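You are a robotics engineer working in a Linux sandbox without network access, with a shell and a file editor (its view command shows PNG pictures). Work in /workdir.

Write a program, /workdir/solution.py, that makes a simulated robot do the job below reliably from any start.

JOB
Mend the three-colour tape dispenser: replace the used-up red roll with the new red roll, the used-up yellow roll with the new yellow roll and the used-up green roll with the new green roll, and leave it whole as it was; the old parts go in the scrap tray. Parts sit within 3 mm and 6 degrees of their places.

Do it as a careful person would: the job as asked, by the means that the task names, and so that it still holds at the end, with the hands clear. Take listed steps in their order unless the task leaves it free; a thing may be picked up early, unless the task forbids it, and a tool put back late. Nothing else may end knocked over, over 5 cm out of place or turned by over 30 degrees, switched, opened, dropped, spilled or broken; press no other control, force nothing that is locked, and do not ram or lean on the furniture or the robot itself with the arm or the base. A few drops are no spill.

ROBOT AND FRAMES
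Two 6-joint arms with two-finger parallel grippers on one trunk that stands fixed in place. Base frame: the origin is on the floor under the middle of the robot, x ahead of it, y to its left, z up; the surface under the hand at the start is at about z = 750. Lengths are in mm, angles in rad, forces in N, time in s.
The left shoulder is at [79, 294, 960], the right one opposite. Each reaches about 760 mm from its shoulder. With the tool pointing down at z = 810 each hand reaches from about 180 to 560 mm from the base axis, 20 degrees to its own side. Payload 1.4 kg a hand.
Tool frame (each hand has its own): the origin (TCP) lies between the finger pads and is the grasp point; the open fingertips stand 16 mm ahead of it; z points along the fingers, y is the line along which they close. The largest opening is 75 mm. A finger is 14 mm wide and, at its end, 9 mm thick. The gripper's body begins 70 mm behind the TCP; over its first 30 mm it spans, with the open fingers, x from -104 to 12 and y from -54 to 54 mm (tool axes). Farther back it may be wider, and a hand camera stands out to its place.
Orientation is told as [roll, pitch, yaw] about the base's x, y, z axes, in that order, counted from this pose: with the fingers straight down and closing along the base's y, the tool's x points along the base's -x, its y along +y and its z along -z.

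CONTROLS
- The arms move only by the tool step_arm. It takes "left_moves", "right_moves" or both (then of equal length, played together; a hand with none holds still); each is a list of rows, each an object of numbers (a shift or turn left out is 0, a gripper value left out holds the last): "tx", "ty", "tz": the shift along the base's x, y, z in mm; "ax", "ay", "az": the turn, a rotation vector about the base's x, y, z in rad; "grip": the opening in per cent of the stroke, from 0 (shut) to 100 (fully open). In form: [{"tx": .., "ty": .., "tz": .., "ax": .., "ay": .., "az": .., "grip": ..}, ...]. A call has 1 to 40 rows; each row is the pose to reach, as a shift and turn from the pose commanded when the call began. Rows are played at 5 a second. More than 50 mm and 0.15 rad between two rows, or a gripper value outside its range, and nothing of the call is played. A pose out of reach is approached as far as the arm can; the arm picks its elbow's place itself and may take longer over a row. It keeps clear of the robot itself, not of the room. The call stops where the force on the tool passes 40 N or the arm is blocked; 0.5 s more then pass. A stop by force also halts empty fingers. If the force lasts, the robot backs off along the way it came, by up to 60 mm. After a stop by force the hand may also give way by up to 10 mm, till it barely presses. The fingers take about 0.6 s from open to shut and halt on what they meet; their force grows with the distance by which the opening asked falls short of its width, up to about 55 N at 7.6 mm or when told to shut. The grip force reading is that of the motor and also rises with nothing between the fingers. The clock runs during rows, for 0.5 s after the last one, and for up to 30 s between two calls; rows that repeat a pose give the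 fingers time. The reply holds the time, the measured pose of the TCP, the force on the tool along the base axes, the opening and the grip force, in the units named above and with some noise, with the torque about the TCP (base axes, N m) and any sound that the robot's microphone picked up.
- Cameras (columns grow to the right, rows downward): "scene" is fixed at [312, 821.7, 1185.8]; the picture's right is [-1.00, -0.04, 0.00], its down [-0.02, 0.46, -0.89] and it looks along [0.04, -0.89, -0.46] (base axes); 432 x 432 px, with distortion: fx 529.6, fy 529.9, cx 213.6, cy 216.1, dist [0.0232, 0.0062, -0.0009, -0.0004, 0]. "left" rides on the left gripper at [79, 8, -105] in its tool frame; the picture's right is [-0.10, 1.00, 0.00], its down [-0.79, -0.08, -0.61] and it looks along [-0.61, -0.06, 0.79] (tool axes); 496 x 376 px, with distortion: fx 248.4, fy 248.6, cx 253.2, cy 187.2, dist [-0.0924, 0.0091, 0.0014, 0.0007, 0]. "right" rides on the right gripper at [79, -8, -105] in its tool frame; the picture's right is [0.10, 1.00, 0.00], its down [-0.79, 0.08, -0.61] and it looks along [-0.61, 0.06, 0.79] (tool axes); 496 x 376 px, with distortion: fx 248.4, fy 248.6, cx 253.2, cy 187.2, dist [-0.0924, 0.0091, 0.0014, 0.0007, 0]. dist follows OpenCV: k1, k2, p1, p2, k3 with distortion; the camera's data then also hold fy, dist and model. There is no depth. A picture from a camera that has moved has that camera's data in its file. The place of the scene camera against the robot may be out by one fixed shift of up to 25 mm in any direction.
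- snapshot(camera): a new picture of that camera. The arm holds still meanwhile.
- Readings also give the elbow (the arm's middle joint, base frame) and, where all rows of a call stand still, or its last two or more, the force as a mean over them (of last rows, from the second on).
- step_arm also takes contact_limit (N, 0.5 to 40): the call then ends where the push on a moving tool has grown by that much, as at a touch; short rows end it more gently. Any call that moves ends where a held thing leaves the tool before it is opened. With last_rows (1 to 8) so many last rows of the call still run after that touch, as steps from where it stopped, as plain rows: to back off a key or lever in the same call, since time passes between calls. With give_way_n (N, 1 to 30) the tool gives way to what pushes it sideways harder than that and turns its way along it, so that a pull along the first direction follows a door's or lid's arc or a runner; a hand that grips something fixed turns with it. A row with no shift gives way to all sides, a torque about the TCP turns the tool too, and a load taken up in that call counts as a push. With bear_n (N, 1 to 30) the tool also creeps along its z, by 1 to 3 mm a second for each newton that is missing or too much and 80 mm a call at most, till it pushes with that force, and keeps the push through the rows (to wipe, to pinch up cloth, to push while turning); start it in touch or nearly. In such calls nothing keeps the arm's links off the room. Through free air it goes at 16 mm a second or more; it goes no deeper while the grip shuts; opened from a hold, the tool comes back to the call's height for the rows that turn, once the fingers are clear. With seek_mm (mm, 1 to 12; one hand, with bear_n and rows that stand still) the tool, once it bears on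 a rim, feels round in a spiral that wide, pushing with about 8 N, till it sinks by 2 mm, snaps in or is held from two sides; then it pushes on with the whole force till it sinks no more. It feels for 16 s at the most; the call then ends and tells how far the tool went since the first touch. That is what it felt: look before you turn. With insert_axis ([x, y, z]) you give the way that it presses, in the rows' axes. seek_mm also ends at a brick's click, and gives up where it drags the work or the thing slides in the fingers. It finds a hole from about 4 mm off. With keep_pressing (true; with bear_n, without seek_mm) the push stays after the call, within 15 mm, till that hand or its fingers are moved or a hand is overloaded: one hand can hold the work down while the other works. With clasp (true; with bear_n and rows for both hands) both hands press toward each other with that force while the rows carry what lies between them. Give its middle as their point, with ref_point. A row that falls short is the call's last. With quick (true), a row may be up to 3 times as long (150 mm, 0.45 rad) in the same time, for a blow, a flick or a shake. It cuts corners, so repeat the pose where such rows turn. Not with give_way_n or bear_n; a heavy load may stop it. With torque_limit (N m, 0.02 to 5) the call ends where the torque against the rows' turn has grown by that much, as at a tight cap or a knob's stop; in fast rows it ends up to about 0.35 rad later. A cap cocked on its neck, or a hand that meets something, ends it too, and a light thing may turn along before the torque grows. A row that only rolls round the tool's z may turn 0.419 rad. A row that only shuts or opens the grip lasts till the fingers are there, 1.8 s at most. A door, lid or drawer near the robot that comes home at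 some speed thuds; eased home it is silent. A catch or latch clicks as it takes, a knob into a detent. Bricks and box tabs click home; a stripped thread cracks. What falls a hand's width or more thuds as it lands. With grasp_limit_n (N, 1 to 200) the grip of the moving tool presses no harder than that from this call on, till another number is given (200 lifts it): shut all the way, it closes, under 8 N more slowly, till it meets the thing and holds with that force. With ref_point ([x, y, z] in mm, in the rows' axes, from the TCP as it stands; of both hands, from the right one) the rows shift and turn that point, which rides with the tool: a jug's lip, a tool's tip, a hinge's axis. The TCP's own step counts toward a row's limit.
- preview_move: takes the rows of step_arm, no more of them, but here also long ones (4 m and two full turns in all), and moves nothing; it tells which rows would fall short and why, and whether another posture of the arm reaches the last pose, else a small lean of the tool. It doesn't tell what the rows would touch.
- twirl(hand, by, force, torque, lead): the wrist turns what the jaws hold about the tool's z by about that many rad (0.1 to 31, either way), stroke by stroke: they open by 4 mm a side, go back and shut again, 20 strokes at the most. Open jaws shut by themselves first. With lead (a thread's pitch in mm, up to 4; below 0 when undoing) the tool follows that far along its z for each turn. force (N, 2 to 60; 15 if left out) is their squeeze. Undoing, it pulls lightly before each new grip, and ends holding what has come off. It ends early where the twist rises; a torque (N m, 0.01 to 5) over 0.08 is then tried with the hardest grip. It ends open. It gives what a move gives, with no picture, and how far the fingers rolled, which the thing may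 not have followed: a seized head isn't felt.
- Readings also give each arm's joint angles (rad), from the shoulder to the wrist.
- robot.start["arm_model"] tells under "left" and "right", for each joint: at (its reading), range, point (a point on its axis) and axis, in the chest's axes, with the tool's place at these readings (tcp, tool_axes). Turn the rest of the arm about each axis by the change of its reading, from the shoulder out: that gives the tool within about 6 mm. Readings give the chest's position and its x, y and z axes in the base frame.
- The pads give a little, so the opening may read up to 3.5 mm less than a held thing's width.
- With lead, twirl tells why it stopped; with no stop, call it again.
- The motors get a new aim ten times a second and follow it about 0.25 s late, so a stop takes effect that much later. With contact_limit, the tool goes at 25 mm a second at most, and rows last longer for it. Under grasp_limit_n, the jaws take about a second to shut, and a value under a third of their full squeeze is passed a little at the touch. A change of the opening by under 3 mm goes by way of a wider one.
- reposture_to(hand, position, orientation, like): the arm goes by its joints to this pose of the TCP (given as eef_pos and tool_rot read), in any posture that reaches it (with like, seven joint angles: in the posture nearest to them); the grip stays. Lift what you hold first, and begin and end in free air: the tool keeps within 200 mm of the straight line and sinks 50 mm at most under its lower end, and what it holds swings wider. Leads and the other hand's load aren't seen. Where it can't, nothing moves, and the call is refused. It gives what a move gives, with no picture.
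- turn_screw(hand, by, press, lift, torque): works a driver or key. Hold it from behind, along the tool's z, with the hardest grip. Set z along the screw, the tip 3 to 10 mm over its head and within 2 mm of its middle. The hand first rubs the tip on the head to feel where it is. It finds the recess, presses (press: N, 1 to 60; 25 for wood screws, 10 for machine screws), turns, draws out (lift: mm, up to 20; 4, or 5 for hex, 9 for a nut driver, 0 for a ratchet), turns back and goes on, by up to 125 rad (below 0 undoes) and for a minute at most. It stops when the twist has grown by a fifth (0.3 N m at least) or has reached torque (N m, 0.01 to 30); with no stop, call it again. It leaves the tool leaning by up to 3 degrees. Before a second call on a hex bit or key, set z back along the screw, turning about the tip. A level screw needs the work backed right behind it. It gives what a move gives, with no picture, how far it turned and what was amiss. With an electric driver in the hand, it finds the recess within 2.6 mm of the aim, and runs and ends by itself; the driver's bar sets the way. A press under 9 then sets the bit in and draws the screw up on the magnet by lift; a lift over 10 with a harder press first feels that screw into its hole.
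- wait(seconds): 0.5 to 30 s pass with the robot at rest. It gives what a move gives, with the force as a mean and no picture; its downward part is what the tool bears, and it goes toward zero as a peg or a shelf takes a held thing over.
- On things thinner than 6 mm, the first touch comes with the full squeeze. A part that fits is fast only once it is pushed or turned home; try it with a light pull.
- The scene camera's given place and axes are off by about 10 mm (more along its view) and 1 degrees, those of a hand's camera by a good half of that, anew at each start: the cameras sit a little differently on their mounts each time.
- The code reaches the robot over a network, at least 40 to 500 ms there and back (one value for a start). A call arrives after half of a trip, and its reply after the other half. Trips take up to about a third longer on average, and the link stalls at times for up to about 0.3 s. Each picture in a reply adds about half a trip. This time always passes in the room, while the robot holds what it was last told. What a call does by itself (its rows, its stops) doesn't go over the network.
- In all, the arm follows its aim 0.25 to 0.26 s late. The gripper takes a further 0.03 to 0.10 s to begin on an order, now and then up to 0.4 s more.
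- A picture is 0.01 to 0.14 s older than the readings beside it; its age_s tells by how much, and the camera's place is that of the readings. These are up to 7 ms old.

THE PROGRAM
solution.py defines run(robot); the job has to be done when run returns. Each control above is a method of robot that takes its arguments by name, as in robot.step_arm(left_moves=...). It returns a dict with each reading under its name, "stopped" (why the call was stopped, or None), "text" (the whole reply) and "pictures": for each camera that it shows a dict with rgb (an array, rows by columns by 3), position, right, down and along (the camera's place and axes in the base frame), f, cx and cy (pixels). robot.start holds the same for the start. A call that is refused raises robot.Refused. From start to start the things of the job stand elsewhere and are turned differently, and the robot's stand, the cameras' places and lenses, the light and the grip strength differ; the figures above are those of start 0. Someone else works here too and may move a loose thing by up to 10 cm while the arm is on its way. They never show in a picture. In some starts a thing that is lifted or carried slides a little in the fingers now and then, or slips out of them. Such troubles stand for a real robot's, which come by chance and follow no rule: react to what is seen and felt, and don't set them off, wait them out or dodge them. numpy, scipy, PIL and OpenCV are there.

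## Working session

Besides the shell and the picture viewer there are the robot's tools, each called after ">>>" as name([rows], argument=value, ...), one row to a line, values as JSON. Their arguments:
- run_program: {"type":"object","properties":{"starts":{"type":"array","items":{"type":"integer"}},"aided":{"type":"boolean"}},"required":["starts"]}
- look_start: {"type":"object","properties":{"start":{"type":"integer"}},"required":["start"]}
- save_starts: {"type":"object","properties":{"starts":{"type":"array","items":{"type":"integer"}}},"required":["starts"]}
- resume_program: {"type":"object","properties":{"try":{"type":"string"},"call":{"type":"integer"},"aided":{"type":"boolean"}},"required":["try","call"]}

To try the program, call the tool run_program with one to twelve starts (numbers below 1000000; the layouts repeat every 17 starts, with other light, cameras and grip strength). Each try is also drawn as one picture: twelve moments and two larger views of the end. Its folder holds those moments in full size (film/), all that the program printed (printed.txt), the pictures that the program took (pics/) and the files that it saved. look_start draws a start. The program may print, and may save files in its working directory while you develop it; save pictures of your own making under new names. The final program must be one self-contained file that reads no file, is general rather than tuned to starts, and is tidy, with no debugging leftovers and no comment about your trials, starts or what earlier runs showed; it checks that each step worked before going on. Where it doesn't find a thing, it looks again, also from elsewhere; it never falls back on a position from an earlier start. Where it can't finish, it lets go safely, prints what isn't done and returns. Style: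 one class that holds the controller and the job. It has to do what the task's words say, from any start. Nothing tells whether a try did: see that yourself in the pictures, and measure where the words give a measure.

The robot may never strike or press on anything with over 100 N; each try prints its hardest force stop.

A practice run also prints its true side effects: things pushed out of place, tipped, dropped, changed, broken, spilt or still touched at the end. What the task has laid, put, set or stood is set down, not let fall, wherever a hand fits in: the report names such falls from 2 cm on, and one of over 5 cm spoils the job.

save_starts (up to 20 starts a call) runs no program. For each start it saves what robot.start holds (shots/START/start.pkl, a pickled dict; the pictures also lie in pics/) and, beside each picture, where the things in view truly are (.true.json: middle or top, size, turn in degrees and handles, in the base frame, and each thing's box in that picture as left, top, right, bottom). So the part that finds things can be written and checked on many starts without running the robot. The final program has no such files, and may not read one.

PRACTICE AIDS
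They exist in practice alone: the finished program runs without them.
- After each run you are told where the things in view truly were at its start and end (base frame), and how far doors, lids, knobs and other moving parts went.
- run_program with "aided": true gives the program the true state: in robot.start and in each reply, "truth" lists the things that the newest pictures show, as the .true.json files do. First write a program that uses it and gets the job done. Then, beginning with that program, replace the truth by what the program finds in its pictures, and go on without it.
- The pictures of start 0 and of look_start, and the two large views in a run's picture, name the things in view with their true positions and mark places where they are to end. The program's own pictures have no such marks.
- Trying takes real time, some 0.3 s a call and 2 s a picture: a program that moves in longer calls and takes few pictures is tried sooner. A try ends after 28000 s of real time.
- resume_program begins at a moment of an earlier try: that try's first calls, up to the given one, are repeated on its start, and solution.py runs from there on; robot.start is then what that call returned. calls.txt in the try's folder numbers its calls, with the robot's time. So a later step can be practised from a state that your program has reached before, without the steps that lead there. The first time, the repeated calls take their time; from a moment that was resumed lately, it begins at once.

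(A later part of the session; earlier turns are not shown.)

>>> run_program(starts=[126,127,128,129,130,131,132,133,134,135,136,137], aided=true)

```text
start 126: the program ran to its end; ended at 783 s after 423 calls; force stops 0; side effects: none; picture: runs/031_start126/film.png
truly, at the start (base frame, mm): three-colour tape dispenser middle [435.0, 107.0, 778.0], turned -131.0 degrees; ribbed spindle middle [488.0, 133.0, 795.0], turned -135.0 degrees; ribbed spindle middle [453.0, 92.0, 795.0], turned -135.0 degrees; ribbed spindle middle [417.0, 51.0, 795.0], turned -135.0 degrees; red roll middle [486.0, -102.0, 763.0], turned -160.0 degrees; yellow roll middle [393.0, -76.0, 763.0], turned 178.0 degrees; green roll middle [313.0, -188.0, 759.0], turned 158.0 degrees; used-up red roll middle [488.0, 133.0, 795.0], turned 50.0 degrees; used-up yellow roll middle [453.0, 92.0, 795.0], turned 50.0 degrees; used-up green roll middle [417.0, 51.0, 795.0], turned 50.0 degrees; scrap top [497.0, 326.0, 754.0], turned -79.0 degrees; scrap tray middle [497.0, 326.0, 762.0], turned -79.0 degrees; supply tray middle [445.0, -90.0, 756.0], turned -90.0 degrees; tape spindle middle [672.0, 137.0, 787.0], turned 90.0 degrees; empty tape core middle [672.0, 133.0, 787.0], turned 100.0 degrees; tape dispenser middle [662.0, 137.0, 776.0], turned -90.0 degrees
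truly, at the end (base frame, mm): three-colour tape dispenser middle [435.0, 107.0, 778.0], turned -131.0 degrees; ribbed spindle middle [488.0, 134.0, 795.0], turned 139.0 degrees; ribbed spindle middle [453.0, 92.0, 795.0], turned 139.0 degrees; ribbed spindle middle [417.0, 51.0, 795.0], turned 139.0 degrees; red roll middle [488.0, 134.0, 795.0], turned -41.0 degrees; yellow roll middle [453.0, 92.0, 795.0], turned -41.0 degrees; green roll middle [417.0, 51.0, 795.0], turned -41.0 degrees; used-up red roll middle [546.0, 333.0, 771.0], turned 101.0 degrees; used-up yellow roll middle [445.0, 323.0, 771.0], turned -80.0 degrees; used-up green roll middle [498.0, 333.0, 771.0], turned -80.0 degrees; scrap top [497.0, 326.0, 754.0], turned -79.0 degrees; stapler arm middle [381.0, -601.0, 791.0], turned to -0.0 degrees (shut 0.0, open 9.0); scrap tray middle [497.0, 326.0, 762.0], turned -79.0 degrees; stapler middle [380.0, -600.0, 766.0], turned -20.0 degrees; highlighter middle [540.0, -600.0, 759.0], turned -10.0 degrees; supply tray middle [445.0, -90.0, 756.0], turned -90.0 degrees
truly, parts that move: stapler arm turns from 0 (shut) to 9 (open) degrees: -0 at the start, -0 to -0 on the way, -0 at the end; tape end slides from 0 (shut) to 90 (open) mm: 0 at the start, 0 to 0 on the way, 0 at the end; front right aerial turns from 0 (shut) to -75 (open) degrees: -16.2 at the start, -16.2 to -16.2 on the way, -16.2 at the end

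start 127: the program ran to its end; ended at 787 s after 398 calls; force stops 0; side effects: none; picture: runs/031_start127/film.png
truly, at the start (base frame, mm): three-colour tape dispenser middle [368.0, -16.0, 778.0], turned -83.0 degrees; ribbed spindle middle [385.0, 41.0, 795.0], turned -88.0 degrees; ribbed spindle middle [391.0, -13.0, 795.0], turned -88.0 degrees; ribbed spindle middle [397.0, -67.0, 795.0], turned -88.0 degrees; red roll middle [509.0, -103.0, 759.0], turned 161.0 degrees; yellow roll middle [281.0, -198.0, 759.0], turned -76.0 degrees; green roll middle [294.0, -375.0, 759.0], turned -82.0 degrees; used-up red roll middle [385.0, 41.0, 795.0], turned 97.0 degrees; used-up yellow roll middle [391.0, -13.0, 795.0], turned 97.0 degrees; used-up green roll middle [397.0, -67.0, 795.0], turned 97.0 degrees; scrap top [381.0, 207.0, 754.0], turned -98.0 degrees; supply tray middle [395.0, -290.0, 756.0], turned -90.0 degrees; scrap tray middle [381.0, 207.0, 762.0], turned -98.0 degrees; clear tape roll middle [601.0, -222.0, 756.0], turned -90.0 degrees; empty tape core middle [622.0, -67.0, 787.0], turned 100.0 degrees; tape spindle middle [622.0, -63.0, 787.0], turned 90.0 degrees
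truly, at the end (base frame, mm): three-colour tape dispenser middle [368.0, -16.0, 778.0], turned -83.0 degrees; ribbed spindle middle [385.0, 40.0, 795.0], turned -172.0 degrees; ribbed spindle middle [391.0, -12.0, 795.0], turned 7.0 degrees; ribbed spindle middle [397.0, -67.0, 795.0], turned 8.0 degrees; red roll middle [385.0, 40.0, 795.0], turned 8.0 degrees; yellow roll middle [391.0, -12.0, 795.0], turned 7.0 degrees; green roll middle [397.0, -67.0, 795.0], turned -172.0 degrees; used-up red roll middle [431.0, 196.0, 771.0], turned 81.0 degrees; used-up yellow roll middle [353.0, 207.0, 771.0], turned 81.0 degrees; used-up green roll middle [406.0, 229.0, 771.0], turned 37.0 degrees; supply tray middle [395.0, -290.0, 756.0], turned -90.0 degrees; scrap tray middle [381.0, 207.0, 762.0], turned -98.0 degrees; front right aerial middle [670.0, 303.0, 820.0], turned to -16.2 degrees (shut 0.0, open -75.0); tape end middle [577.0, -221.0, 756.0], slid to 0.0 (shut 0.0, open 90.0); network plug middle [676.0, 379.0, 779.0], turned -99.0 degrees; clear tape roll middle [601.0, -222.0, 756.0], turned -90.0 degrees
truly, parts that move: front right aerial turns from 0 (shut) to -75 (open) degrees: -16.2 at the start, -16.2 to -16.2 on the way, -16.2 at the end; right aerial turns from 0 (shut) to -75 (open) degrees: -5.1 at the start, -5.1 to -5.1 on the way, -5.1 at the end; tape end slides from 0 (shut) to 90 (open) mm: 0 at the start, 0 to 0 on the way, 0 at the end; stapler arm turns from 0 (shut) to 9 (open) degrees: -0 at the start, -0 to -0 on the way, -0 at the end

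start 128: the program ran to its end; ended at 752 s after 413 calls; force stops 0; side effects: none; picture: runs/031_start128/film.png
truly, at the start (base frame, mm): three-colour tape dispenser middle [451.0, 86.0, 778.0], turned -84.0 degrees; ribbed spindle middle [468.0, 142.0, 795.0], turned -89.0 degrees; ribbed spindle middle [474.0, 88.0, 795.0], turned -89.0 degrees; ribbed spindle middle [479.0, 34.0, 795.0], turned -89.0 degrees; red roll middle [540.0, -361.0, 759.0], turned -7.0 degrees; yellow roll middle [406.0, -114.0, 759.0], turned -170.0 degrees; green roll middle [624.0, -100.0, 759.0], turned 116.0 degrees; used-up red roll middle [468.0, 142.0, 795.0], turned 97.0 degrees; used-up yellow roll middle [474.0, 88.0, 795.0], turned 97.0 degrees; used-up green roll middle [479.0, 34.0, 795.0], turned 97.0 degrees; scrap top [459.0, 300.0, 754.0], turned -59.0 degrees; scrap tray middle [459.0, 300.0, 762.0], turned -59.0 degrees; supply tray middle [495.0, -240.0, 756.0], turned -90.0 degrees; stapler arm middle [431.0, -750.0, 791.0], turned to -0.0 degrees (shut 0.0, open 9.0); stapler middle [430.0, -750.0, 766.0], turned -20.0 degrees
truly, at the end (base frame, mm): three-colour tape dispenser middle [451.0, 86.0, 778.0], turned -84.0 degrees; ribbed spindle middle [469.0, 142.0, 795.0], turned -174.0 degrees; ribbed spindle middle [474.0, 88.0, 795.0], turned 5.0 degrees; ribbed spindle middle [479.0, 35.0, 795.0], turned -174.0 degrees; red roll middle [469.0, 142.0, 795.0], turned -174.0 degrees; yellow roll middle [474.0, 88.0, 795.0], turned 5.0 degrees; green roll middle [479.0, 35.0, 795.0], turned -174.0 degrees; used-up red roll middle [416.0, 278.0, 771.0], turned -59.0 degrees; used-up yellow roll middle [505.0, 324.0, 771.0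], turned 121.0 degrees; used-up green roll middle [459.0, 305.0, 771.0], turned -59.0 degrees; scrap top [459.0, 300.0, 754.0], turned -59.0 degrees; scrap tray middle [459.0, 300.0, 762.0], turned -59.0 degrees; supply tray middle [495.0, -240.0, 756.0], turned -90.0 degrees; stapler arm middle [431.0, -750.0, 791.0], turned to -0.0 degrees (shut 0.0, open 9.0)
truly, parts that move: stapler arm turns from 0 (shut) to 9 (open) degrees: -0 at the start, -0 to -0 on the way, -0 at the end; tape end slides from 0 (shut) to 90 (open) mm: 0 at the start, 0 to 0 on the way, 0 at the end; front right aerial turns from 0 (shut) to -75 (open) degrees: -16.2 at the start, -16.2 to -16.2 on the way, -16.2 at the end; right aerial turns from 0 (shut) to -75 (open) degrees: -5.1 at the start, -5.1 to -5.1 on the way, -5.1 at the end; router power button slides from 0 (shut) to 2 (open) mm: -0 at the start, -0 to -0 on the way, -0 at the end

start 129: the program ran to its end; ended at 938 s after 483 calls; force stops 0; side effects: none; picture: runs/031_start129/film.png
truly, at the start (base frame, mm): three-colour tape dispenser middle [360.0, -169.0, 778.0], turned -98.0 degrees; ribbed spindle middle [390.0, -119.0, 795.0], turned -103.0 degrees; ribbed spindle middle [382.0, -173.0, 795.0], turned -103.0 degrees; ribbed spindle middle [375.0, -226.0, 795.0], turned -103.0 degrees; red roll middle [222.0, -45.0, 759.0], turned -178.0 degrees; yellow roll middle [189.0, -434.0, 759.0], turned 168.0 degrees; green roll middle [439.0, -454.0, 759.0], turned 72.0 degrees; used-up red roll middle [390.0, -119.0, 795.0], turned 82.0 degrees; used-up yellow roll middle [382.0, -173.0, 795.0], turned 82.0 degrees; used-up green roll middle [375.0, -226.0, 795.0], turned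 82.0 degrees; scrap top [245.0, 114.0, 754.0], turned -112.0 degrees; scrap tray middle [245.0, 114.0, 762.0], turned -112.0 degrees; supply tray middle [295.0, -340.0, 756.0], turned -90.0 degrees; tape spindle middle [522.0, -113.0, 787.0], turned 90.0 degrees; empty tape core middle [522.0, -116.0, 787.0], turned 100.0 degrees; tape dispenser middle [512.0, -113.0, 776.0], turned -90.0 degrees
truly, at the end (base frame, mm): three-colour tape dispenser middle [360.0, -170.0, 778.0], turned -98.0 degrees; ribbed spindle middle [391.0, -119.0, 795.0], turned 172.0 degrees; ribbed spindle middle [382.0, -174.0, 795.0], turned -9.0 degrees; ribbed spindle middle [374.0, -227.0, 795.0], turned -8.0 degrees; red roll middle [391.0, -119.0, 795.0], turned -9.0 degrees; yellow roll middle [382.0, -174.0, 795.0], turned 171.0 degrees; green roll middle [374.0, -227.0, 795.0], turned 172.0 degrees; used-up red roll middle [269.0, 101.0, 771.0], turned -161.0 degrees; used-up yellow roll middle [238.0, 151.0, 771.0], turned -158.0 degrees; used-up green roll middle [302.0, 124.0, 771.0], turned -23.0 degrees; scrap top [247.0, 113.0, 754.0], turned -113.0 degrees; supply tray middle [293.0, -340.0, 756.0], turned -90.0 degrees; clear tape roll middle [501.0, -272.0, 756.0], turned -90.0 degrees; front right aerial middle [570.0, 253.0, 820.0], turned to -16.2 degrees (shut 0.0, open -75.0); network plug middle [576.0, 329.0, 779.0], turned -99.0 degrees; scrap tray middle [247.0, 113.0, 762.0], turned -113.0 degrees
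truly, parts that move: front right aerial turns from 0 (shut) to -75 (open) degrees: -16.2 at the start, -16.2 to -16.2 on the way, -16.2 at the end; tape end slides from 0 (shut) to 90 (open) mm: 0 at the start, 0 to 0 on the way, 0 at the end; right aerial turns from 0 (shut) to -75 (open) degrees: -5.1 at the start, -5.1 to -5.1 on the way, -5.1 at the end; router power button slides from 0 (shut) to 2 (open) mm: -0 at the start, -0 to -0 on the way, -0 at the end; wi-fi button slides from 0 (shut) to 2 (open) mm: -0 at the start, -0 to -0 on the way, -0 at the end; pairing button slides from 0 (shut) to 2 (open) mm: -0 at the start, -0 to -0 on the way, -0 at the end; stapler arm turns from 0 (shut) to 9 (open) degrees: -0 at the start, -0 to -0 on the way, -0 at the end
the left arm stopped: stopped in row 8 (left hand): the held thing left the tool; the commanded pose is now the measured one
the place in the scrap tray is taken

start 130: the program ran to its end; ended at 725 s after 412 calls; force stops 0; side effects: none; picture: runs/031_start130/film.png
truly, at the start (base frame, mm): three-colour tape dispenser middle [475.0, 83.0, 778.0], turned -84.0 degrees; ribbed spindle middle [492.0, 139.0, 795.0], turned -89.0 degrees; ribbed spindle middle [498.0, 85.0, 795.0], turned -89.0 degrees; ribbed spindle middle [503.0, 32.0, 795.0], turned -89.0 degrees; red roll middle [403.0, -249.0, 763.0], turned -120.0 degrees; yellow roll middle [625.0, -92.0, 759.0], turned -85.0 degrees; green roll middle [409.0, -80.0, 759.0], turned -165.0 degrees; used-up red roll middle [492.0, 139.0, 795.0], turned 96.0 degrees; used-up yellow roll middle [498.0, 85.0, 795.0], turned 96.0 degrees; used-up green roll middle [503.0, 32.0, 795.0], turned 96.0 degrees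; scrap top [444.0, 344.0, 754.0], turned -53.0 degrees; supply tray middle [476.0, -233.0, 756.0], turned -93.0 degrees; scrap tray middle [444.0, 344.0, 762.0], turned -53.0 degrees; clear tape roll middle [701.0, -122.0, 756.0], turned -90.0 degrees
truly, at the end (base frame, mm): three-colour tape dispenser middle [475.0, 83.0, 778.0], turned -84.0 degrees; ribbed spindle middle [492.0, 140.0, 795.0], turned -173.0 degrees; ribbed spindle middle [497.0, 86.0, 795.0], turned -174.0 degrees; ribbed spindle middle [503.0, 32.0, 795.0], turned -174.0 degrees; red roll middle [492.0, 140.0, 795.0], turned 7.0 degrees; yellow roll middle [497.0, 86.0, 795.0], turned -174.0 degrees; green roll middle [503.0, 32.0, 795.0], turned 6.0 degrees; used-up red roll middle [483.0, 383.0, 771.0], turned -53.0 degrees; used-up yellow roll middle [445.0, 309.0, 771.0], turned 82.0 degrees; used-up green roll middle [414.0, 349.0, 771.0], turned 82.0 degrees; scrap top [445.0, 344.0, 754.0], turned -53.0 degrees; scrap tray middle [445.0, 344.0, 762.0], turned -53.0 degrees; supply tray middle [476.0, -233.0, 756.0], turned -93.0 degrees; stapler arm middle [431.0, -701.0, 791.0], turned to -0.0 degrees (shut 0.0, open 9.0); stapler middle [430.0, -700.0, 766.0], turned -20.0 degrees
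truly, parts that move: stapler arm turns from 0 (shut) to 9 (open) degrees: -0 at the start, -0 to -0 on the way, -0 at the end; tape end slides from 0 (shut) to 90 (open) mm: 0 at the start, 0 to 0 on the way, 0 at the end; front right aerial turns from 0 (shut) to -75 (open) degrees: -16.2 at the start, -16.2 to -16.2 on the way, -16.2 at the end

start 131: the program ran to its end; ended at 797 s after 438 calls; force stops 0; side effects: none; picture: runs/031_start131/film.png
truly, at the start (base frame, mm): three-colour tape dispenser middle [297.0, 49.0, 778.0], turned -130.0 degrees; ribbed spindle middle [349.0, 76.0, 795.0], turned -135.0 degrees; ribbed spindle middle [314.0, 35.0, 795.0], turned -135.0 degrees; ribbed spindle middle [279.0, -7.0, 795.0], turned -135.0 degrees; red roll middle [232.0, -138.0, 759.0], turned -164.0 degrees; yellow roll middle [416.0, -126.0, 759.0], turned -4.0 degrees; green roll middle [324.0, -271.0, 763.0], turned -122.0 degrees; used-up red roll middle [349.0, 76.0, 795.0], turned 50.0 degrees; used-up yellow roll middle [314.0, 35.0, 795.0], turned 50.0 degrees; used-up green roll middle [279.0, -7.0, 795.0], turned 50.0 degrees; scrap top [415.0, 280.0, 754.0], turned -116.0 degrees; supply tray middle [307.0, -263.0, 756.0], turned -91.0 degrees; scrap tray middle [415.0, 280.0, 762.0], turned -116.0 degrees; clear tape roll middle [551.0, -172.0, 756.0], turned -90.0 degrees; empty tape core middle [572.0, -17.0, 787.0], turned 100.0 degrees; tape spindle middle [572.0, -13.0, 787.0], turned 90.0 degrees
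truly, at the end (base frame, mm): three-colour tape dispenser middle [297.0, 49.0, 778.0], turned -130.0 degrees; ribbed spindle middle [349.0, 75.0, 795.0], turned 139.0 degrees; ribbed spindle middle [314.0, 35.0, 795.0], turned 140.0 degrees; ribbed spindle middle [280.0, -6.0, 795.0], turned 140.0 degrees; red roll middle [349.0, 75.0, 795.0], turned -41.0 degrees; yellow roll middle [314.0, 35.0, 795.0], turned -40.0 degrees; green roll middle [280.0, -6.0, 795.0], turned 140.0 degrees; used-up red roll middle [466.0, 262.0, 771.0], turned -116.0 degrees; used-up yellow roll middle [371.0, 306.0, 771.0], turned -116.0 degrees; used-up green roll middle [429.0, 299.0, 771.0], turned 109.0 degrees; scrap top [415.0, 280.0, 754.0], turned -116.0 degrees; supply tray middle [307.0, -263.0, 756.0], turned -91.0 degrees; scrap tray middle [415.0, 280.0, 762.0], turned -116.0 degrees; stapler arm middle [281.0, -751.0, 791.0], turned to -0.0 degrees (shut 0.0, open 9.0); clear tape roll middle [551.0, -172.0, 756.0], turned -90.0 degrees; stapler middle [280.0, -750.0, 766.0], turned -20.0 degrees
truly, parts that move: front right aerial turns from 0 (shut) to -75 (open) degrees: -16.2 at the start, -16.2 to -16.2 on the way, -16.2 at the end; stapler arm turns from 0 (shut) to 9 (open) degrees: -0 at the start, -0 to -0 on the way, -0 at the end; tape end slides from 0 (shut) to 90 (open) mm: 0 at the start, 0 to 0 on the way, 0 at the end; pairing button slides from 0 (shut) to 2 (open) mm: -0 at the start, -0 to -0 on the way, -0 at the end; right aerial turns from 0 (shut) to -75 (open) degrees: -5.1 at the start, -5.1 to -5.1 on the way, -5.1 at the end; router power button slides from 0 (shut) to 2 (open) mm: -0 at the start, -0 to -0 on the way, -0 at the end

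start 132: the program ran to its end; ended at 759 s after 397 calls; force stops 0; side effects: none; picture: runs/031_start132/film.png
truly, at the start (base frame, mm): three-colour tape dispenser middle [375.0, -9.0, 778.0], turned -128.0 degrees; ribbed spindle middle [426.0, 19.0, 795.0], turned -132.0 degrees; ribbed spindle middle [393.0, -23.0, 795.0], turned -132.0 degrees; ribbed spindle middle [360.0, -66.0, 795.0], turned -132.0 degrees; red roll middle [476.0, -284.0, 763.0], turned -52.0 degrees; yellow roll middle [340.0, -404.0, 759.0], turned 141.0 degrees; green roll middle [263.0, -193.0, 759.0], turned 84.0 degrees; used-up red roll middle [426.0, 19.0, 795.0], turned 53.0 degrees; used-up yellow roll middle [393.0, -23.0, 795.0], turned 53.0 degrees; used-up green roll middle [360.0, -66.0, 795.0], turned 53.0 degrees; scrap top [388.0, 237.0, 754.0], turned -85.0 degrees; supply tray middle [395.0, -290.0, 756.0], turned -90.0 degrees; scrap tray middle [388.0, 237.0, 762.0], turned -85.0 degrees; clear tape roll middle [601.0, -222.0, 756.0], turned -90.0 degrees; empty tape core middle [622.0, -67.0, 787.0], turned 100.0 degrees; tape spindle middle [622.0, -63.0, 787.0], turned 90.0 degrees
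truly, at the end (base frame, mm): three-colour tape dispenser middle [375.0, -9.0, 778.0], turned -128.0 degrees; ribbed spindle middle [426.0, 20.0, 795.0], turned 142.0 degrees; ribbed spindle middle [393.0, -23.0, 795.0], turned 142.0 degrees; ribbed spindle middle [359.0, -66.0, 795.0], turned 142.0 degrees; red roll middle [426.0, 20.0, 795.0], turned 142.0 degrees; yellow roll middle [393.0, -23.0, 795.0], turned -38.0 degrees; green roll middle [359.0, -66.0, 795.0], turned -38.0 degrees; used-up red roll middle [440.0, 246.0, 771.0], turned -85.0 degrees; used-up yellow roll middle [374.0, 233.0, 771.0], turned 95.0 degrees; used-up green roll middle [336.0, 260.0, 771.0], turned -130.0 degrees; scrap top [387.0, 237.0, 754.0], turned -85.0 degrees; supply tray middle [395.0, -290.0, 756.0], turned -90.0 degrees; scrap tray middle [387.0, 237.0, 762.0], turned -85.0 degrees; front right aerial middle [670.0, 303.0, 820.0], turned to -16.2 degrees (shut 0.0, open -75.0); network plug middle [676.0, 379.0, 779.0], turned -99.0 degrees; clear tape roll middle [601.0, -222.0, 756.0], turned -90.0 degrees
truly, parts that move: front right aerial turns from 0 (shut) to -75 (open) degrees: -16.2 at the start, -16.2 to -16.2 on the way, -16.2 at the end; pairing button slides from 0 (shut) to 2 (open) mm: -0 at the start, -0 to -0 on the way, -0 at the end; tape end slides from 0 (shut) to 90 (open) mm: 0 at the start, 0 to 0 on the way, 0 at the end; stapler arm turns from 0 (shut) to 9 (open) degrees: -0 at the start, -0 to -0 on the way, -0 at the end
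the place in the scrap tray is taken

start 133: the program ran to its end; ended at 822 s after 454 calls; force stops 0; side effects: none; picture: runs/031_start133/film.png
truly, at the start (base frame, mm): three-colour tape dispenser middle [462.0, -36.0, 778.0], turned -58.0 degrees; ribbed spindle middle [453.0, 22.0, 795.0], turned -62.0 degrees; ribbed spindle middle [482.0, -24.0, 795.0], turned -62.0 degrees; ribbed spindle middle [510.0, -70.0, 795.0], turned -62.0 degrees; red roll middle [418.0, -298.0, 763.0], turned -85.0 degrees; yellow roll middle [486.0, -375.0, 759.0], turned 50.0 degrees; green roll middle [505.0, -274.0, 763.0], turned 25.0 degrees; used-up red roll middle [453.0, 22.0, 795.0], turned 123.0 degrees; used-up yellow roll middle [482.0, -24.0, 795.0], turned 123.0 degrees; used-up green roll middle [510.0, -70.0, 795.0], turned 123.0 degrees; scrap top [411.0, 190.0, 754.0], turned -98.0 degrees; scrap tray middle [411.0, 190.0, 762.0], turned -98.0 degrees; supply tray middle [418.0, -297.0, 756.0], turned -85.0 degrees; clear tape roll middle [651.0, -222.0, 756.0], turned -90.0 degrees; empty tape core middle [672.0, -67.0, 787.0], turned 100.0 degrees; tape spindle middle [672.0, -63.0, 787.0], turned 90.0 degrees
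truly, at the end (base frame, mm): three-colour tape dispenser middle [462.0, -36.0, 778.0], turned -58.0 degrees; ribbed spindle middle [452.0, 23.0, 795.0], turned -148.0 degrees; ribbed spindle middle [481.0, -24.0, 795.0], turned -148.0 degrees; ribbed spindle middle [510.0, -69.0, 795.0], turned 32.0 degrees; red roll middle [452.0, 23.0, 795.0], turned -148.0 degrees; yellow roll middle [481.0, -24.0, 795.0], turned 32.0 degrees; green roll middle [510.0, -69.0, 795.0], turned -148.0 degrees; used-up red roll middle [459.0, 178.0, 771.0], turned 81.0 degrees; used-up yellow roll middle [398.0, 188.0, 771.0], turned 82.0 degrees; used-up green roll middle [418.0, 217.0, 771.0], turned 126.0 degrees; scrap top [411.0, 190.0, 754.0], turned -98.0 degrees; supply tray middle [423.0, -300.0, 756.0], turned -85.0 degrees; scrap tray middle [411.0, 190.0, 762.0], turned -98.0 degrees; clear tape roll middle [651.0, -222.0, 756.0], turned -90.0 degrees
truly, parts that move: tape end slides from 0 (shut) to 90 (open) mm: 0 at the start, 0 to 0 on the way, 0 at the end; front right aerial turns from 0 (shut) to -75 (open) degrees: -16.2 at the start, -16.2 to -16.2 on the way, -16.2 at the end; router power button slides from 0 (shut) to 2 (open) mm: -0 at the start, -0 to -0 on the way, -0 at the end; right aerial turns from 0 (shut) to -75 (open) degrees: -5.1 at the start, -5.1 to -5.1 on the way, -5.1 at the end
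the fingers do not fit round the collar of the spindle of the green roll

start 134: the program ran to its end; ended at 963 s after 552 calls; force stops 0; side effects: none; picture: runs/031_start134/film.png
truly, at the start (base frame, mm): three-colour tape dispenser middle [338.0, -117.0, 778.0], turned -108.0 degrees; ribbed spindle middle [377.0, -73.0, 795.0], turned -113.0 degrees; ribbed spindle middle [360.0, -124.0, 795.0], turned -113.0 degrees; ribbed spindle middle [343.0, -176.0, 795.0], turned -113.0 degrees; red roll middle [450.0, -461.0, 759.0], turned -106.0 degrees; yellow roll middle [380.0, -316.0, 763.0], turned -169.0 degrees; green roll middle [504.0, -245.0, 759.0], turned 160.0 degrees; used-up red roll middle [377.0, -73.0, 795.0], turned 72.0 degrees; used-up yellow roll middle [360.0, -124.0, 795.0], turned 72.0 degrees; used-up green roll middle [343.0, -176.0, 795.0], turned 72.0 degrees; scrap top [413.0, 132.0, 754.0], turned -58.0 degrees; supply tray middle [395.0, -340.0, 756.0], turned -90.0 degrees; scrap tray middle [413.0, 132.0, 762.0], turned -58.0 degrees; clear tape roll middle [601.0, -272.0, 756.0], turned -90.0 degrees; empty tape core middle [622.0, -117.0, 787.0], turned 100.0 degrees; tape spindle middle [622.0, -113.0, 787.0], turned 90.0 degrees
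truly, at the end (base frame, mm): three-colour tape dispenser middle [338.0, -117.0, 778.0], turned -108.0 degrees; ribbed spindle middle [378.0, -72.0, 795.0], turned 162.0 degrees; ribbed spindle middle [361.0, -124.0, 795.0], turned 162.0 degrees; ribbed spindle middle [344.0, -175.0, 795.0], turned 162.0 degrees; red roll middle [378.0, -72.0, 795.0], turned 162.0 degrees; yellow roll middle [361.0, -124.0, 795.0], turned -18.0 degrees; green roll middle [344.0, -175.0, 795.0], turned 162.0 degrees; used-up red roll middle [471.0, 144.0, 771.0], turned -103.0 degrees; used-up yellow roll middle [398.0, 122.0, 771.0], turned -102.0 degrees; used-up green roll middle [444.0, 182.0, 771.0], turned -103.0 degrees; scrap top [413.0, 132.0, 754.0], turned -58.0 degrees; supply tray middle [395.0, -340.0, 756.0], turned -90.0 degrees; scrap tray middle [413.0, 132.0, 762.0], turned -58.0 degrees; tape end middle [577.0, -271.0, 756.0], slid to 0.0 (shut 0.0, open 90.0); clear tape roll middle [601.0, -272.0, 756.0], turned -90.0 degrees; front right aerial middle [670.0, 253.0, 820.0], turned to -16.2 degrees (shut 0.0, open -75.0)
truly, parts that move: front right aerial turns from 0 (shut) to -75 (open) degrees: -16.2 at the start, -16.2 to -16.2 on the way, -16.2 at the end; tape end slides from 0 (shut) to 90 (open) mm: 0 at the start, 0 to 0 on the way, 0 at the end; right aerial turns from 0 (shut) to -75 (open) degrees: -5.1 at the start, -5.1 to -5.1 on the way, -5.1 at the end
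the right arm stopped: stopped in row 5 (right hand): the held thing left the tool; the commanded pose is now the measured one
the left hand closed to 55.5 mm at the new green roll
the left hand closed to 54.7 mm at the new green roll
the left hand closed to 55.8 mm at the new green roll
the left hand closed to 55.9 mm at the new green roll

start 135: the program ran to its end; ended at 862 s after 455 calls; force stops 0; side effects: tape roll was pushed out of place; picture: runs/031_start135/film.png
truly, at the start (base frame, mm): three-colour tape dispenser middle [325.0, 48.0, 778.0], turned -105.0 degrees; ribbed spindle middle [361.0, 94.0, 795.0], turned -109.0 degrees; ribbed spindle middle [348.0, 42.0, 795.0], turned -109.0 degrees; ribbed spindle middle [334.0, -11.0, 795.0], turned -109.0 degrees; red roll middle [485.0, -93.0, 759.0], turned -120.0 degrees; yellow roll middle [363.0, -362.0, 759.0], turned -138.0 degrees; green roll middle [315.0, -126.0, 759.0], turned -80.0 degrees; used-up red roll middle [361.0, 94.0, 795.0], turned 76.0 degrees; used-up yellow roll middle [348.0, 42.0, 795.0], turned 76.0 degrees; used-up green roll middle [334.0, -11.0, 795.0], turned 76.0 degrees; scrap top [300.0, 262.0, 754.0], turned -86.0 degrees; scrap tray middle [300.0, 262.0, 762.0], turned -86.0 degrees; supply tray middle [345.0, -240.0, 756.0], turned -90.0 degrees; clear tape roll middle [551.0, -172.0, 756.0], turned -90.0 degrees; empty tape core middle [572.0, -17.0, 787.0], turned 100.0 degrees; tape spindle middle [572.0, -13.0, 787.0], turned 90.0 degrees
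truly, at the end (base frame, mm): three-colour tape dispenser middle [325.0, 47.0, 778.0], turned -105.0 degrees; ribbed spindle middle [361.0, 94.0, 795.0], turned 165.0 degrees; ribbed spindle middle [347.0, 42.0, 795.0], turned 165.0 degrees; ribbed spindle middle [334.0, -10.0, 795.0], turned 165.0 degrees; red roll middle [361.0, 94.0, 795.0], turned 165.0 degrees; yellow roll middle [347.0, 42.0, 795.0], turned -15.0 degrees; green roll middle [334.0, -10.0, 795.0], turned 165.0 degrees; used-up red roll middle [352.0, 262.0, 771.0], turned 94.0 degrees; used-up yellow roll middle [273.0, 234.0, 771.0], turned 4.0 degrees; used-up green roll middle [329.0, 292.0, 771.0], turned -131.0 degrees; scrap top [300.0, 262.0, 754.0], turned -86.0 degrees; scrap tray middle [300.0, 262.0, 762.0], turned -86.0 degrees; supply tray middle [344.0, -240.0, 756.0], turned -90.0 degrees; front right aerial middle [620.0, 353.0, 820.0], turned to -16.2 degrees (shut 0.0, open -75.0); stapler arm middle [281.0, -751.0, 791.0], turned to -0.0 degrees (shut 0.0, open 9.0); stapler middle [280.0, -750.0, 766.0], turned -20.0 degrees
truly, parts that move: front right aerial turns from 0 (shut) to -75 (open) degrees: -16.2 at the start, -16.2 to -16.2 on the way, -16.2 at the end; stapler arm turns from 0 (shut) to 9 (open) degrees: -0 at the start, -0 to -0 on the way, -0 at the end; tape end slides from 0 (shut) to 90 (open) mm: 0 at the start, 0 to 0 on the way, 0 at the end; right aerial turns from 0 (shut) to -75 (open) degrees: -5.1 at the start, -5.1 to -5.1 on the way, -5.1 at the end; pairing button slides from 0 (shut) to 2 (open) mm: -0 at the start, -0 to -0 on the way, -0 at the end
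the right arm stopped: stopped in row 14 (right hand): the held thing left the tool; the commanded pose is now the measured one

start 136: the program ran to its end; ended at 791 s after 394 calls; force stops 0; side effects: none; picture: runs/031_start136/film.png
truly, at the start (base frame, mm): three-colour tape dispenser middle [370.0, 90.0, 778.0], turned -143.0 degrees; ribbed spindle middle [427.0, 104.0, 795.0], turned -147.0 degrees; ribbed spindle middle [384.0, 72.0, 795.0], turned -147.0 degrees; ribbed spindle middle [341.0, 39.0, 795.0], turned -147.0 degrees; red roll middle [572.0, -43.0, 759.0], turned -55.0 degrees; yellow roll middle [265.0, -298.0, 759.0], turned 68.0 degrees; green roll middle [370.0, -93.0, 759.0], turned 177.0 degrees; used-up red roll middle [427.0, 104.0, 795.0], turned 38.0 degrees; used-up yellow roll middle [384.0, 72.0, 795.0], turned 38.0 degrees; used-up green roll middle [341.0, 39.0, 795.0], turned 38.0 degrees; scrap top [471.0, 338.0, 754.0], turned -86.0 degrees; scrap tray middle [471.0, 338.0, 762.0], turned -86.0 degrees; stapler arm middle [331.0, -701.0, 791.0], turned to -0.0 degrees (shut 0.0, open 9.0); supply tray middle [471.0, -228.0, 756.0], turned -95.0 degrees; stapler middle [330.0, -700.0, 766.0], turned -20.0 degrees; highlighter middle [490.0, -700.0, 759.0], turned -10.0 degrees
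truly, at the end (base frame, mm): three-colour tape dispenser middle [370.0, 90.0, 778.0], turned -143.0 degrees; ribbed spindle middle [428.0, 105.0, 795.0], turned 126.0 degrees; ribbed spindle middle [384.0, 72.0, 795.0], turned 127.0 degrees; ribbed spindle middle [342.0, 40.0, 795.0], turned 127.0 degrees; red roll middle [428.0, 105.0, 795.0], turned 126.0 degrees; yellow roll middle [384.0, 72.0, 795.0], turned -53.0 degrees; green roll middle [342.0, 40.0, 795.0], turned -53.0 degrees; used-up red roll middle [520.0, 336.0, 771.0], turned 94.0 degrees; used-up yellow roll middle [422.0, 330.0, 771.0], turned 94.0 degrees; used-up green roll middle [472.0, 333.0, 771.0], turned 94.0 degrees; scrap top [471.0, 338.0, 754.0], turned -86.0 degrees; scrap tray middle [471.0, 338.0, 762.0], turned -86.0 degrees; supply tray middle [471.0, -228.0, 756.0], turned -95.0 degrees; stapler arm middle [331.0, -701.0, 791.0], turned to -0.0 degrees (shut 0.0, open 9.0); stapler middle [330.0, -700.0, 766.0], turned -20.0 degrees; front right aerial middle [670.0, 403.0, 820.0], turned to -16.2 degrees (shut 0.0, open -75.0)
truly, parts that move: stapler arm turns from 0 (shut) to 9 (open) degrees: -0 at the start, -0 to -0 on the way, -0 at the end; tape end slides from 0 (shut) to 90 (open) mm: 0 at the start, 0 to 0 on the way, 0 at the end; front right aerial turns from 0 (shut) to -75 (open) degrees: -16.2 at the start, -16.2 to -16.2 on the way, -16.2 at the end; right aerial turns from 0 (shut) to -75 (open) degrees: -5.1 at the start, -5.1 to -5.1 on the way, -5.1 at the end

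start 137: the program ran to its end; ended at 968 s after 428 calls; force stops 0; side effects: none; picture: runs/031_start137/film.png
truly, at the start (base frame, mm): three-colour tape dispenser middle [326.0, -95.0, 778.0], turned -81.0 degrees; ribbed spindle middle [341.0, -38.0, 795.0], turned -86.0 degrees; ribbed spindle middle [349.0, -92.0, 795.0], turned -86.0 degrees; ribbed spindle middle [357.0, -145.0, 795.0], turned -86.0 degrees; red roll middle [493.0, -200.0, 759.0], turned 99.0 degrees; yellow roll middle [347.0, -333.0, 763.0], turned -116.0 degrees; green roll middle [370.0, -428.0, 759.0], turned -16.0 degrees; used-up red roll middle [341.0, -38.0, 795.0], turned 99.0 degrees; used-up yellow roll middle [349.0, -92.0, 795.0], turned 99.0 degrees; used-up green roll middle [357.0, -145.0, 795.0], turned 99.0 degrees; scrap top [422.0, 154.0, 754.0], turned -120.0 degrees; supply tray middle [349.0, -346.0, 756.0], turned -90.0 degrees; scrap tray middle [422.0, 154.0, 762.0], turned -120.0 degrees; clear tape roll middle [551.0, -272.0, 756.0], turned -90.0 degrees; tape spindle middle [572.0, -113.0, 787.0], turned 90.0 degrees; empty tape core middle [572.0, -117.0, 787.0], turned 100.0 degrees
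truly, at the end (base frame, mm): three-colour tape dispenser middle [327.0, -95.0, 778.0], turned -81.0 degrees; ribbed spindle middle [341.0, -37.0, 795.0], turned -171.0 degrees; ribbed spindle middle [349.0, -91.0, 795.0], turned -171.0 degrees; ribbed spindle middle [357.0, -145.0, 795.0], turned -171.0 degrees; red roll middle [341.0, -37.0, 795.0], turned 9.0 degrees; yellow roll middle [349.0, -91.0, 795.0], turned -171.0 degrees; green roll middle [357.0, -145.0, 795.0], turned -171.0 degrees; used-up red roll middle [467.0, 135.0, 771.0], turned -120.0 degrees; used-up yellow roll middle [379.0, 184.0, 771.0], turned -120.0 degrees; used-up green roll middle [424.0, 161.0, 771.0], turned -120.0 degrees; scrap top [422.0, 154.0, 754.0], turned -120.0 degrees; supply tray middle [349.0, -346.0, 756.0], turned -90.0 degrees; scrap tray middle [422.0, 154.0, 762.0], turned -120.0 degrees; clear tape roll middle [551.0, -272.0, 756.0], turned -90.0 degrees; empty tape core middle [572.0, -117.0, 787.0], turned 100.0 degrees
truly, parts that move: front right aerial turns from 0 (shut) to -75 (open) degrees: -16.2 at the start, -16.2 to -16.2 on the way, -16.2 at the end; tape end slides from 0 (shut) to 90 (open) mm: 0 at the start, 0 to 0 on the way, 0 at the end; front left aerial turns from 0 (shut) to 75 (open) degrees: 63.7 at the start, 63.7 to 63.7 on the way, 63.7 at the end; right aerial turns from 0 (shut) to -75 (open) degrees: -5.1 at the start, -5.1 to -5.1 on the way, -5.1 at the end; pairing button slides from 0 (shut) to 2 (open) mm: -0 at the start, -0 to -0 on the way, -0 at the end
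```

```bash
cd /workdir && ./S 31 14 | cut -c1-220
```

```text
031_start126 ['[423 t783] DONE', '[423 t783] cpu 183.48082351000002'] collar +++ inspect ['0.96 0.3mm 2.7deg', '0.95 0.2mm 2.5deg', '0.93 0.4mm 2.4deg']
   pick left new yellow roll |[157 t313] measure v157 0.98/194 [409.8 -97.1 763.1] ax[ 0 1 100] off [ 12.6 -12.6 2.4] 0.8deg
   pick left new yellow roll |[159 t316] measure v159 0.96/190 [ 434.2 -110.7 762.6] ax[ 1 1 100] off [ 24.3 -13.6 -0.5] 0.6deg
031_start127 ['[398 t786] DONE', '[398 t786] cpu 184.180805477'] collar +++ inspect ['0.93 0.6mm 1.8deg', '0.66 0.7mm 0.7deg', '0.84 1.0mm 1.7deg']
   scrap red                 |[55 t147] measure v55 1.00/50 [370.1 218.1 750.5] ax[-99 12 0] off [ 8.6 -12.7 0.5] 0.3deg
   seat green                |[384 t764] held new green roll 0.51/76 [-2.6 0. 9. ] ax[ 95 -2 -31] was [-2.6 0. 9. ] ax[ 95 0 -31] w 53.5 sp 0
031_start128 ['[413 t752] DONE', '[413 t752] cpu 190.492695113'] collar -+-++ inspect ['0.97 1.4mm 2.6deg', '0.94 1.2mm 2.9deg', '0.89 1.0mm 3.0deg']
   meet left                 |[185 t358] settle right 2 calls err [-1. -0.9 -4.3] 0.6deg False
   scrap green               |[331 t617] measure v331 0.56/25 [496. 328.5 769.5] ax[-85 -53 -2] off [-2.1 0.1 0. ] 0.5deg
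031_start129 ['[483 t938] DONE', '[483 t938] cpu 189.276719108'] collar -+ inspect ['0.93 1.0mm 2.0deg', '0.96 1.3mm 1.4deg', '0.94 0.7mm 1.8deg']
   meet left                 |[63 t145] approach right to 26 err [0.4 1.6 4.5] q3 1.53
   find_tray                 |[94 t205] !! step_arm stopped in row 8 (left hand): the held thing left the tool; the commanded pose is now the measured one ['stopped in row 8 (left 
   find_tray                 |[94 t205] RECOVER the left arm stopped: stopped in row 8 (left hand): the held thing left the tool; the commanded pose is now the measured one
   search used-up red roll   |[121 t251] == search used-up red roll
   search used-up red roll   |[123 t255] spot v123 used-up red roll none None
   search used-up red roll   |[125 t258] spot v125 used-up red roll none [556.2 356.2 775.1] ax[ 6 96 27] sp None 0.94/29 paint 0.87
   search used-up red roll   |[127 t262] spot v127 used-up red roll FOUND [559.8 355.1 762.3] ax[-17 -99 -1] sp None 0.81/131 paint 0.96
   pick right new yellow roll|[216 t438] approach right to 0 err [ 1. -0.7 6.8] q3 2.43
   pick right new yellow roll|[219 t442] settle right 3 calls err [-1.7 0.8 3.7] 1.3deg False
   pick right new yellow roll|[223 t447] held new yellow roll 0.53/52 [ 1.9 0.5 11.9] ax[ 33 -1 -94] was [-3.8 -0. 13.9] ax[ 17 0 -99] w 51.8 sp None
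   put_down right            |[230 t464] approach right to 1 err [5.8 5.4 2.4] q3 1.06
   meet left                 |[297 t593] held new yellow roll 0.48/61 [-1.3 0.2 8.3] ax[-25 2 -97] was [-1.9 -0. 8.6] ax[-22 0 -98] w 51.6 sp 0
   pick right new green roll |[343 t676] measure v343 0.09/18 [ 425.1 -474.9 760. ] ax[ 0 0 100] off [-13.9 -13.5 3.4] 0.1deg
   pick right new green roll |[343 t676] state v343 new green roll None->None 0.09/18 paint 0.25 (was 0.09 0.25)
031_start130 ['[412 t725] DONE', '[412 t725] cpu 186.50574035300002'] collar +++ inspect ['0.97 1.6mm 2.8deg', '0.92 1.3mm 2.3deg', '0.86 0.9mm 2.3deg']
   scrap red                 |[83 t182] state v83 used-up red roll None->None 0.60/76 paint 0.79 (was 0.60 0.79)
   seat green                |[408 t717] approach left to 0 err [ 0.7 -0.6 4.5] q3 1.12
031_start131 ['[438 t797] DONE', '[438 t797] cpu 195.456651432'] collar +++ inspect ['0.96 1.8mm 3.2deg', '0.96 1.1mm 2.2deg', '0.91 0.9mm 2.9deg']
   meet left                 |[70 t145] settle right 2 calls err [-2.5 0.1 -3. ] 0.7deg False
   pick right new green roll |[381 t689] measure v381 0.59/94 [ 501.4 -271.7 753.8] ax[ 0 -1 100] off [-4.4 -0.8 2.4] 0.4deg
   pick right new green roll |[381 t689] spot v381 new green roll FOUND [ 497.5 -272.2 758.3] ax[ -1 1 100] sp 15.0 0.69/109 paint 0.90
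031_start132 ['[397 t759] DONE', '[397 t759] cpu 191.960086396'] collar +++ inspect ['0.97 1.1mm 1.9deg', '0.92 1.3mm 2.4deg', '0.92 0.4mm 3.4deg']
   seat yellow               |[257 t504] approach left to 38 err [-1. 2.4 -4.4] q3 1.24
   scrap green               |[306 t591] RECOVER the place in the scrap tray is taken
   pick right new green roll |[337 t646] state v337 new green roll 15.0->15.0 0.73/117 paint 0.75 (was 0.73 0.75)
   pick right new green roll |[337 t646] spot v337 new green roll none [ 266.4 -183.2 757.5] ax[ 0 -3 100] sp 15.0 0.74/118 paint 0.75
031_start133 ['[454 t822] DONE', '[454 t822] cpu 202.34084844'] collar +++ inspect ['0.96 1.4mm 2.0deg', '0.91 1.0mm 1.5deg', '0.91 1.7mm 1.6deg']
   seat red                  |[150 t292] approach left to 14 err [ 0.7 1.3 -4.5] q3 1.43
   pick right new green roll |[299 t551] state v299 new green roll None->None 0.84/165 paint 0.73 (was 0.84 0.73)
   pick right new green roll |[299 t551] spot v299 new green roll FOUND [ 484.3 -270.3 762.7] ax[ 1 1 100] sp None 0.83/163 paint 0.71
   put_down left             |[340 t621] RECOVER the fingers do not fit round the collar of the spindle of the green roll
031_start134 ['[552 t962] DONE', '[552 t962] cpu 239.67891093'] collar +-+-+ inspect ['0.98 1.1mm 2.3deg', '0.94 0.7mm 1.7deg', '0.93 1.2mm 1.8deg']
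   pick right new red roll   |[103 t198] !! step_arm stopped in row 5 (right hand): the held thing left the tool; the commanded pose is now the measured one ['stopped in row 5 (rig
   pick right new red roll   |[103 t198] RECOVER the right arm stopped: stopped in row 5 (right hand): the held thing left the tool; the commanded pose is now the measured one
   search new red roll       |[108 t205] == search new red roll
   search new red roll       |[110 t206] spot v110 new red roll FOUND [ 492.6 -141.5 765.1] ax[ 6 0 100] sp 15.0 0.66/102 paint 0.89
   search new red roll       |[112 t215] spot v112 new red roll FOUND [ 492.6 -142.2 766.8] ax[ 5 -2 100] sp 15.0 0.73/115 paint 0.91
   pick right new yellow roll|[172 t319] state v172 new yellow roll None->None 0.08/15 paint 0.52 (was 0.08 0.52)
   pick right new yellow roll|[172 t319] spot v172 new yellow roll FOUND [ 348.9 -328.6 762.4] ax[ 0 0 100] sp None 0.91/171 paint 0.99
   pick right new yellow roll|[174 t323] measure v174 0.80/156 [ 329.2 -335.9 761.8] ax[ 1 0 100] off [-19.7 -7.4 -0.5] 0.4deg
   meet right                |[410 t716] shut left for 54.0 w 55.5 False other moved [ 0.4 -0.2 0.1]
   meet right                |[410 t716] RECOVER the left hand closed to 55.5 mm at the new green roll
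   meet right                |[427 t746] shut left for 54.0 w 54.7 False other moved [0. 0.1 0.3]
   meet right                |[427 t746] RECOVER the left hand closed to 54.7 mm at the new green roll
   pick right new green roll |[442 t770] measure v442 0.60/96 [ 498.3 -132.8 758.4] ax[ 1 0 100] off [-1.7 -0.8 -1.1] 0.4deg
   meet right                |[462 t809] shut left for 54.0 w 55.8 False other moved [ 0.5 -0.2 0.2]
031_start135 ['[455 t862] DONE', '[455 t862] cpu 230.272322187'] collar ++-+ inspect ['0.94 1.1mm 2.2deg', '0.83 1.1mm 1.7deg', '0.90 1.1mm 1.9deg']
   thread red                |[85 t188] held spindle of the red roll 1.00/53 [ 2.7 0.2 37.4] ax[-25 0 -97] was [ 3.4 -0. 28.2] ax[-29 0 -96] w 28.5 sp 0
   meet right                |[110 t226] state v110 new red roll 0->0 0.54/74 paint 0.78 (was 0.54 0.78)
   meet right                |[110 t226] held new red roll 0.54/74 [1.1 0.1 9.5] ax[-26 -1 -97] was [0.9 0.1 9.2] ax[-24 0 -97] w 51.6 sp 0
   seat red                  |[150 t297] approach left to 14 err [ 1.1 -1.1 4.7] q3 1.92
   meet right                |[244 t470] held new yellow roll 0.55/77 [-0.9 0.1 10.4] ax[-23 -1 -97] was [-0.1 0.1 9.3] ax[-23 0 -97] w 53.3 sp 0
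   meet left                 |[340 t636] settle right 4 calls err [-1.9 1.4 1.5] 0.5deg False
   scrap green               |[350 t660] state v350 used-up green roll None->None 0.69/87 paint 0.76 (was 0.69 0.76)
   thread green              |[360 t679] held spindle of the green roll 0.92/49 [ 0.8 0.2 37.3] ax[-27 -1 -96] was [ 2.9 -0. 31.5] ax[-29 0 -96] w 28.0 sp 0
   meet right                |[382 t713] !! step_arm stopped in row 14 (right hand): the held thing left the tool; the commanded pose is now the measured one ['heard: thud', 'stopp
   meet right                |[382 t713] RECOVER the right arm stopped: stopped in row 14 (right hand): the held thing left the tool; the commanded pose is now the measured one
   search new green roll     |[386 t718] == search new green roll
   search new green roll     |[388 t721] spot v388 new green roll FOUND [ 511.3 -149.6 763.5] ax[ 0 7 100] sp 15.0 0.60/95 paint 0.90
   search new green roll     |[391 t733] spot v391 new green roll FOUND [ 506.5 -141.7 761.5] ax[ 3 5 100] sp 15.0 0.80/138 paint 0.88
   pick right new green roll |[394 t745] measure v394 0.59/95 [ 513.9 -150.9 756. ] ax[ 0 0 100] off [ 7.3 -9.2 -5.6] 0.4deg
031_start136 ['[394 t791] DONE', '[394 t791] cpu 173.817571187'] collar +++ inspect ['0.96 0.4mm 2.0deg', '0.99 0.6mm 1.6deg', '0.90 1.2mm 1.4deg']
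   set_aside right           |[35 t98] settle right 0 calls err [ 2.8 1.9 11.2] 0.5deg True
   meet left                 |[54 t133] state v54 used-up red roll 0->0 0.75/88 paint 0.79 (was 0.75 0.79)
   pick left used-up green ro|[294 t597] state v294 used-up green roll 0->0 0.66/85 paint 0.80 (was 0.66 0.80)
031_start137 ['[428 t967] DONE', '[428 t967] cpu 182.302625671'] collar +++ inspect ['0.98 1.7mm 3.1deg', '0.92 1.4mm 2.9deg', '0.87 0.7mm 2.9deg']
   seat yellow               |[282 t652] approach left to 14 err [-1.2 -1.7 -9. ] q3 1.34
   seat green                |[412 t937] held new green roll 0.52/79 [-1.3 0. 10.2] ax[ 96 -2 -26] was [-2. -0.1 11.2] ax[ 96 0 -27] w 53.7 sp 0
```

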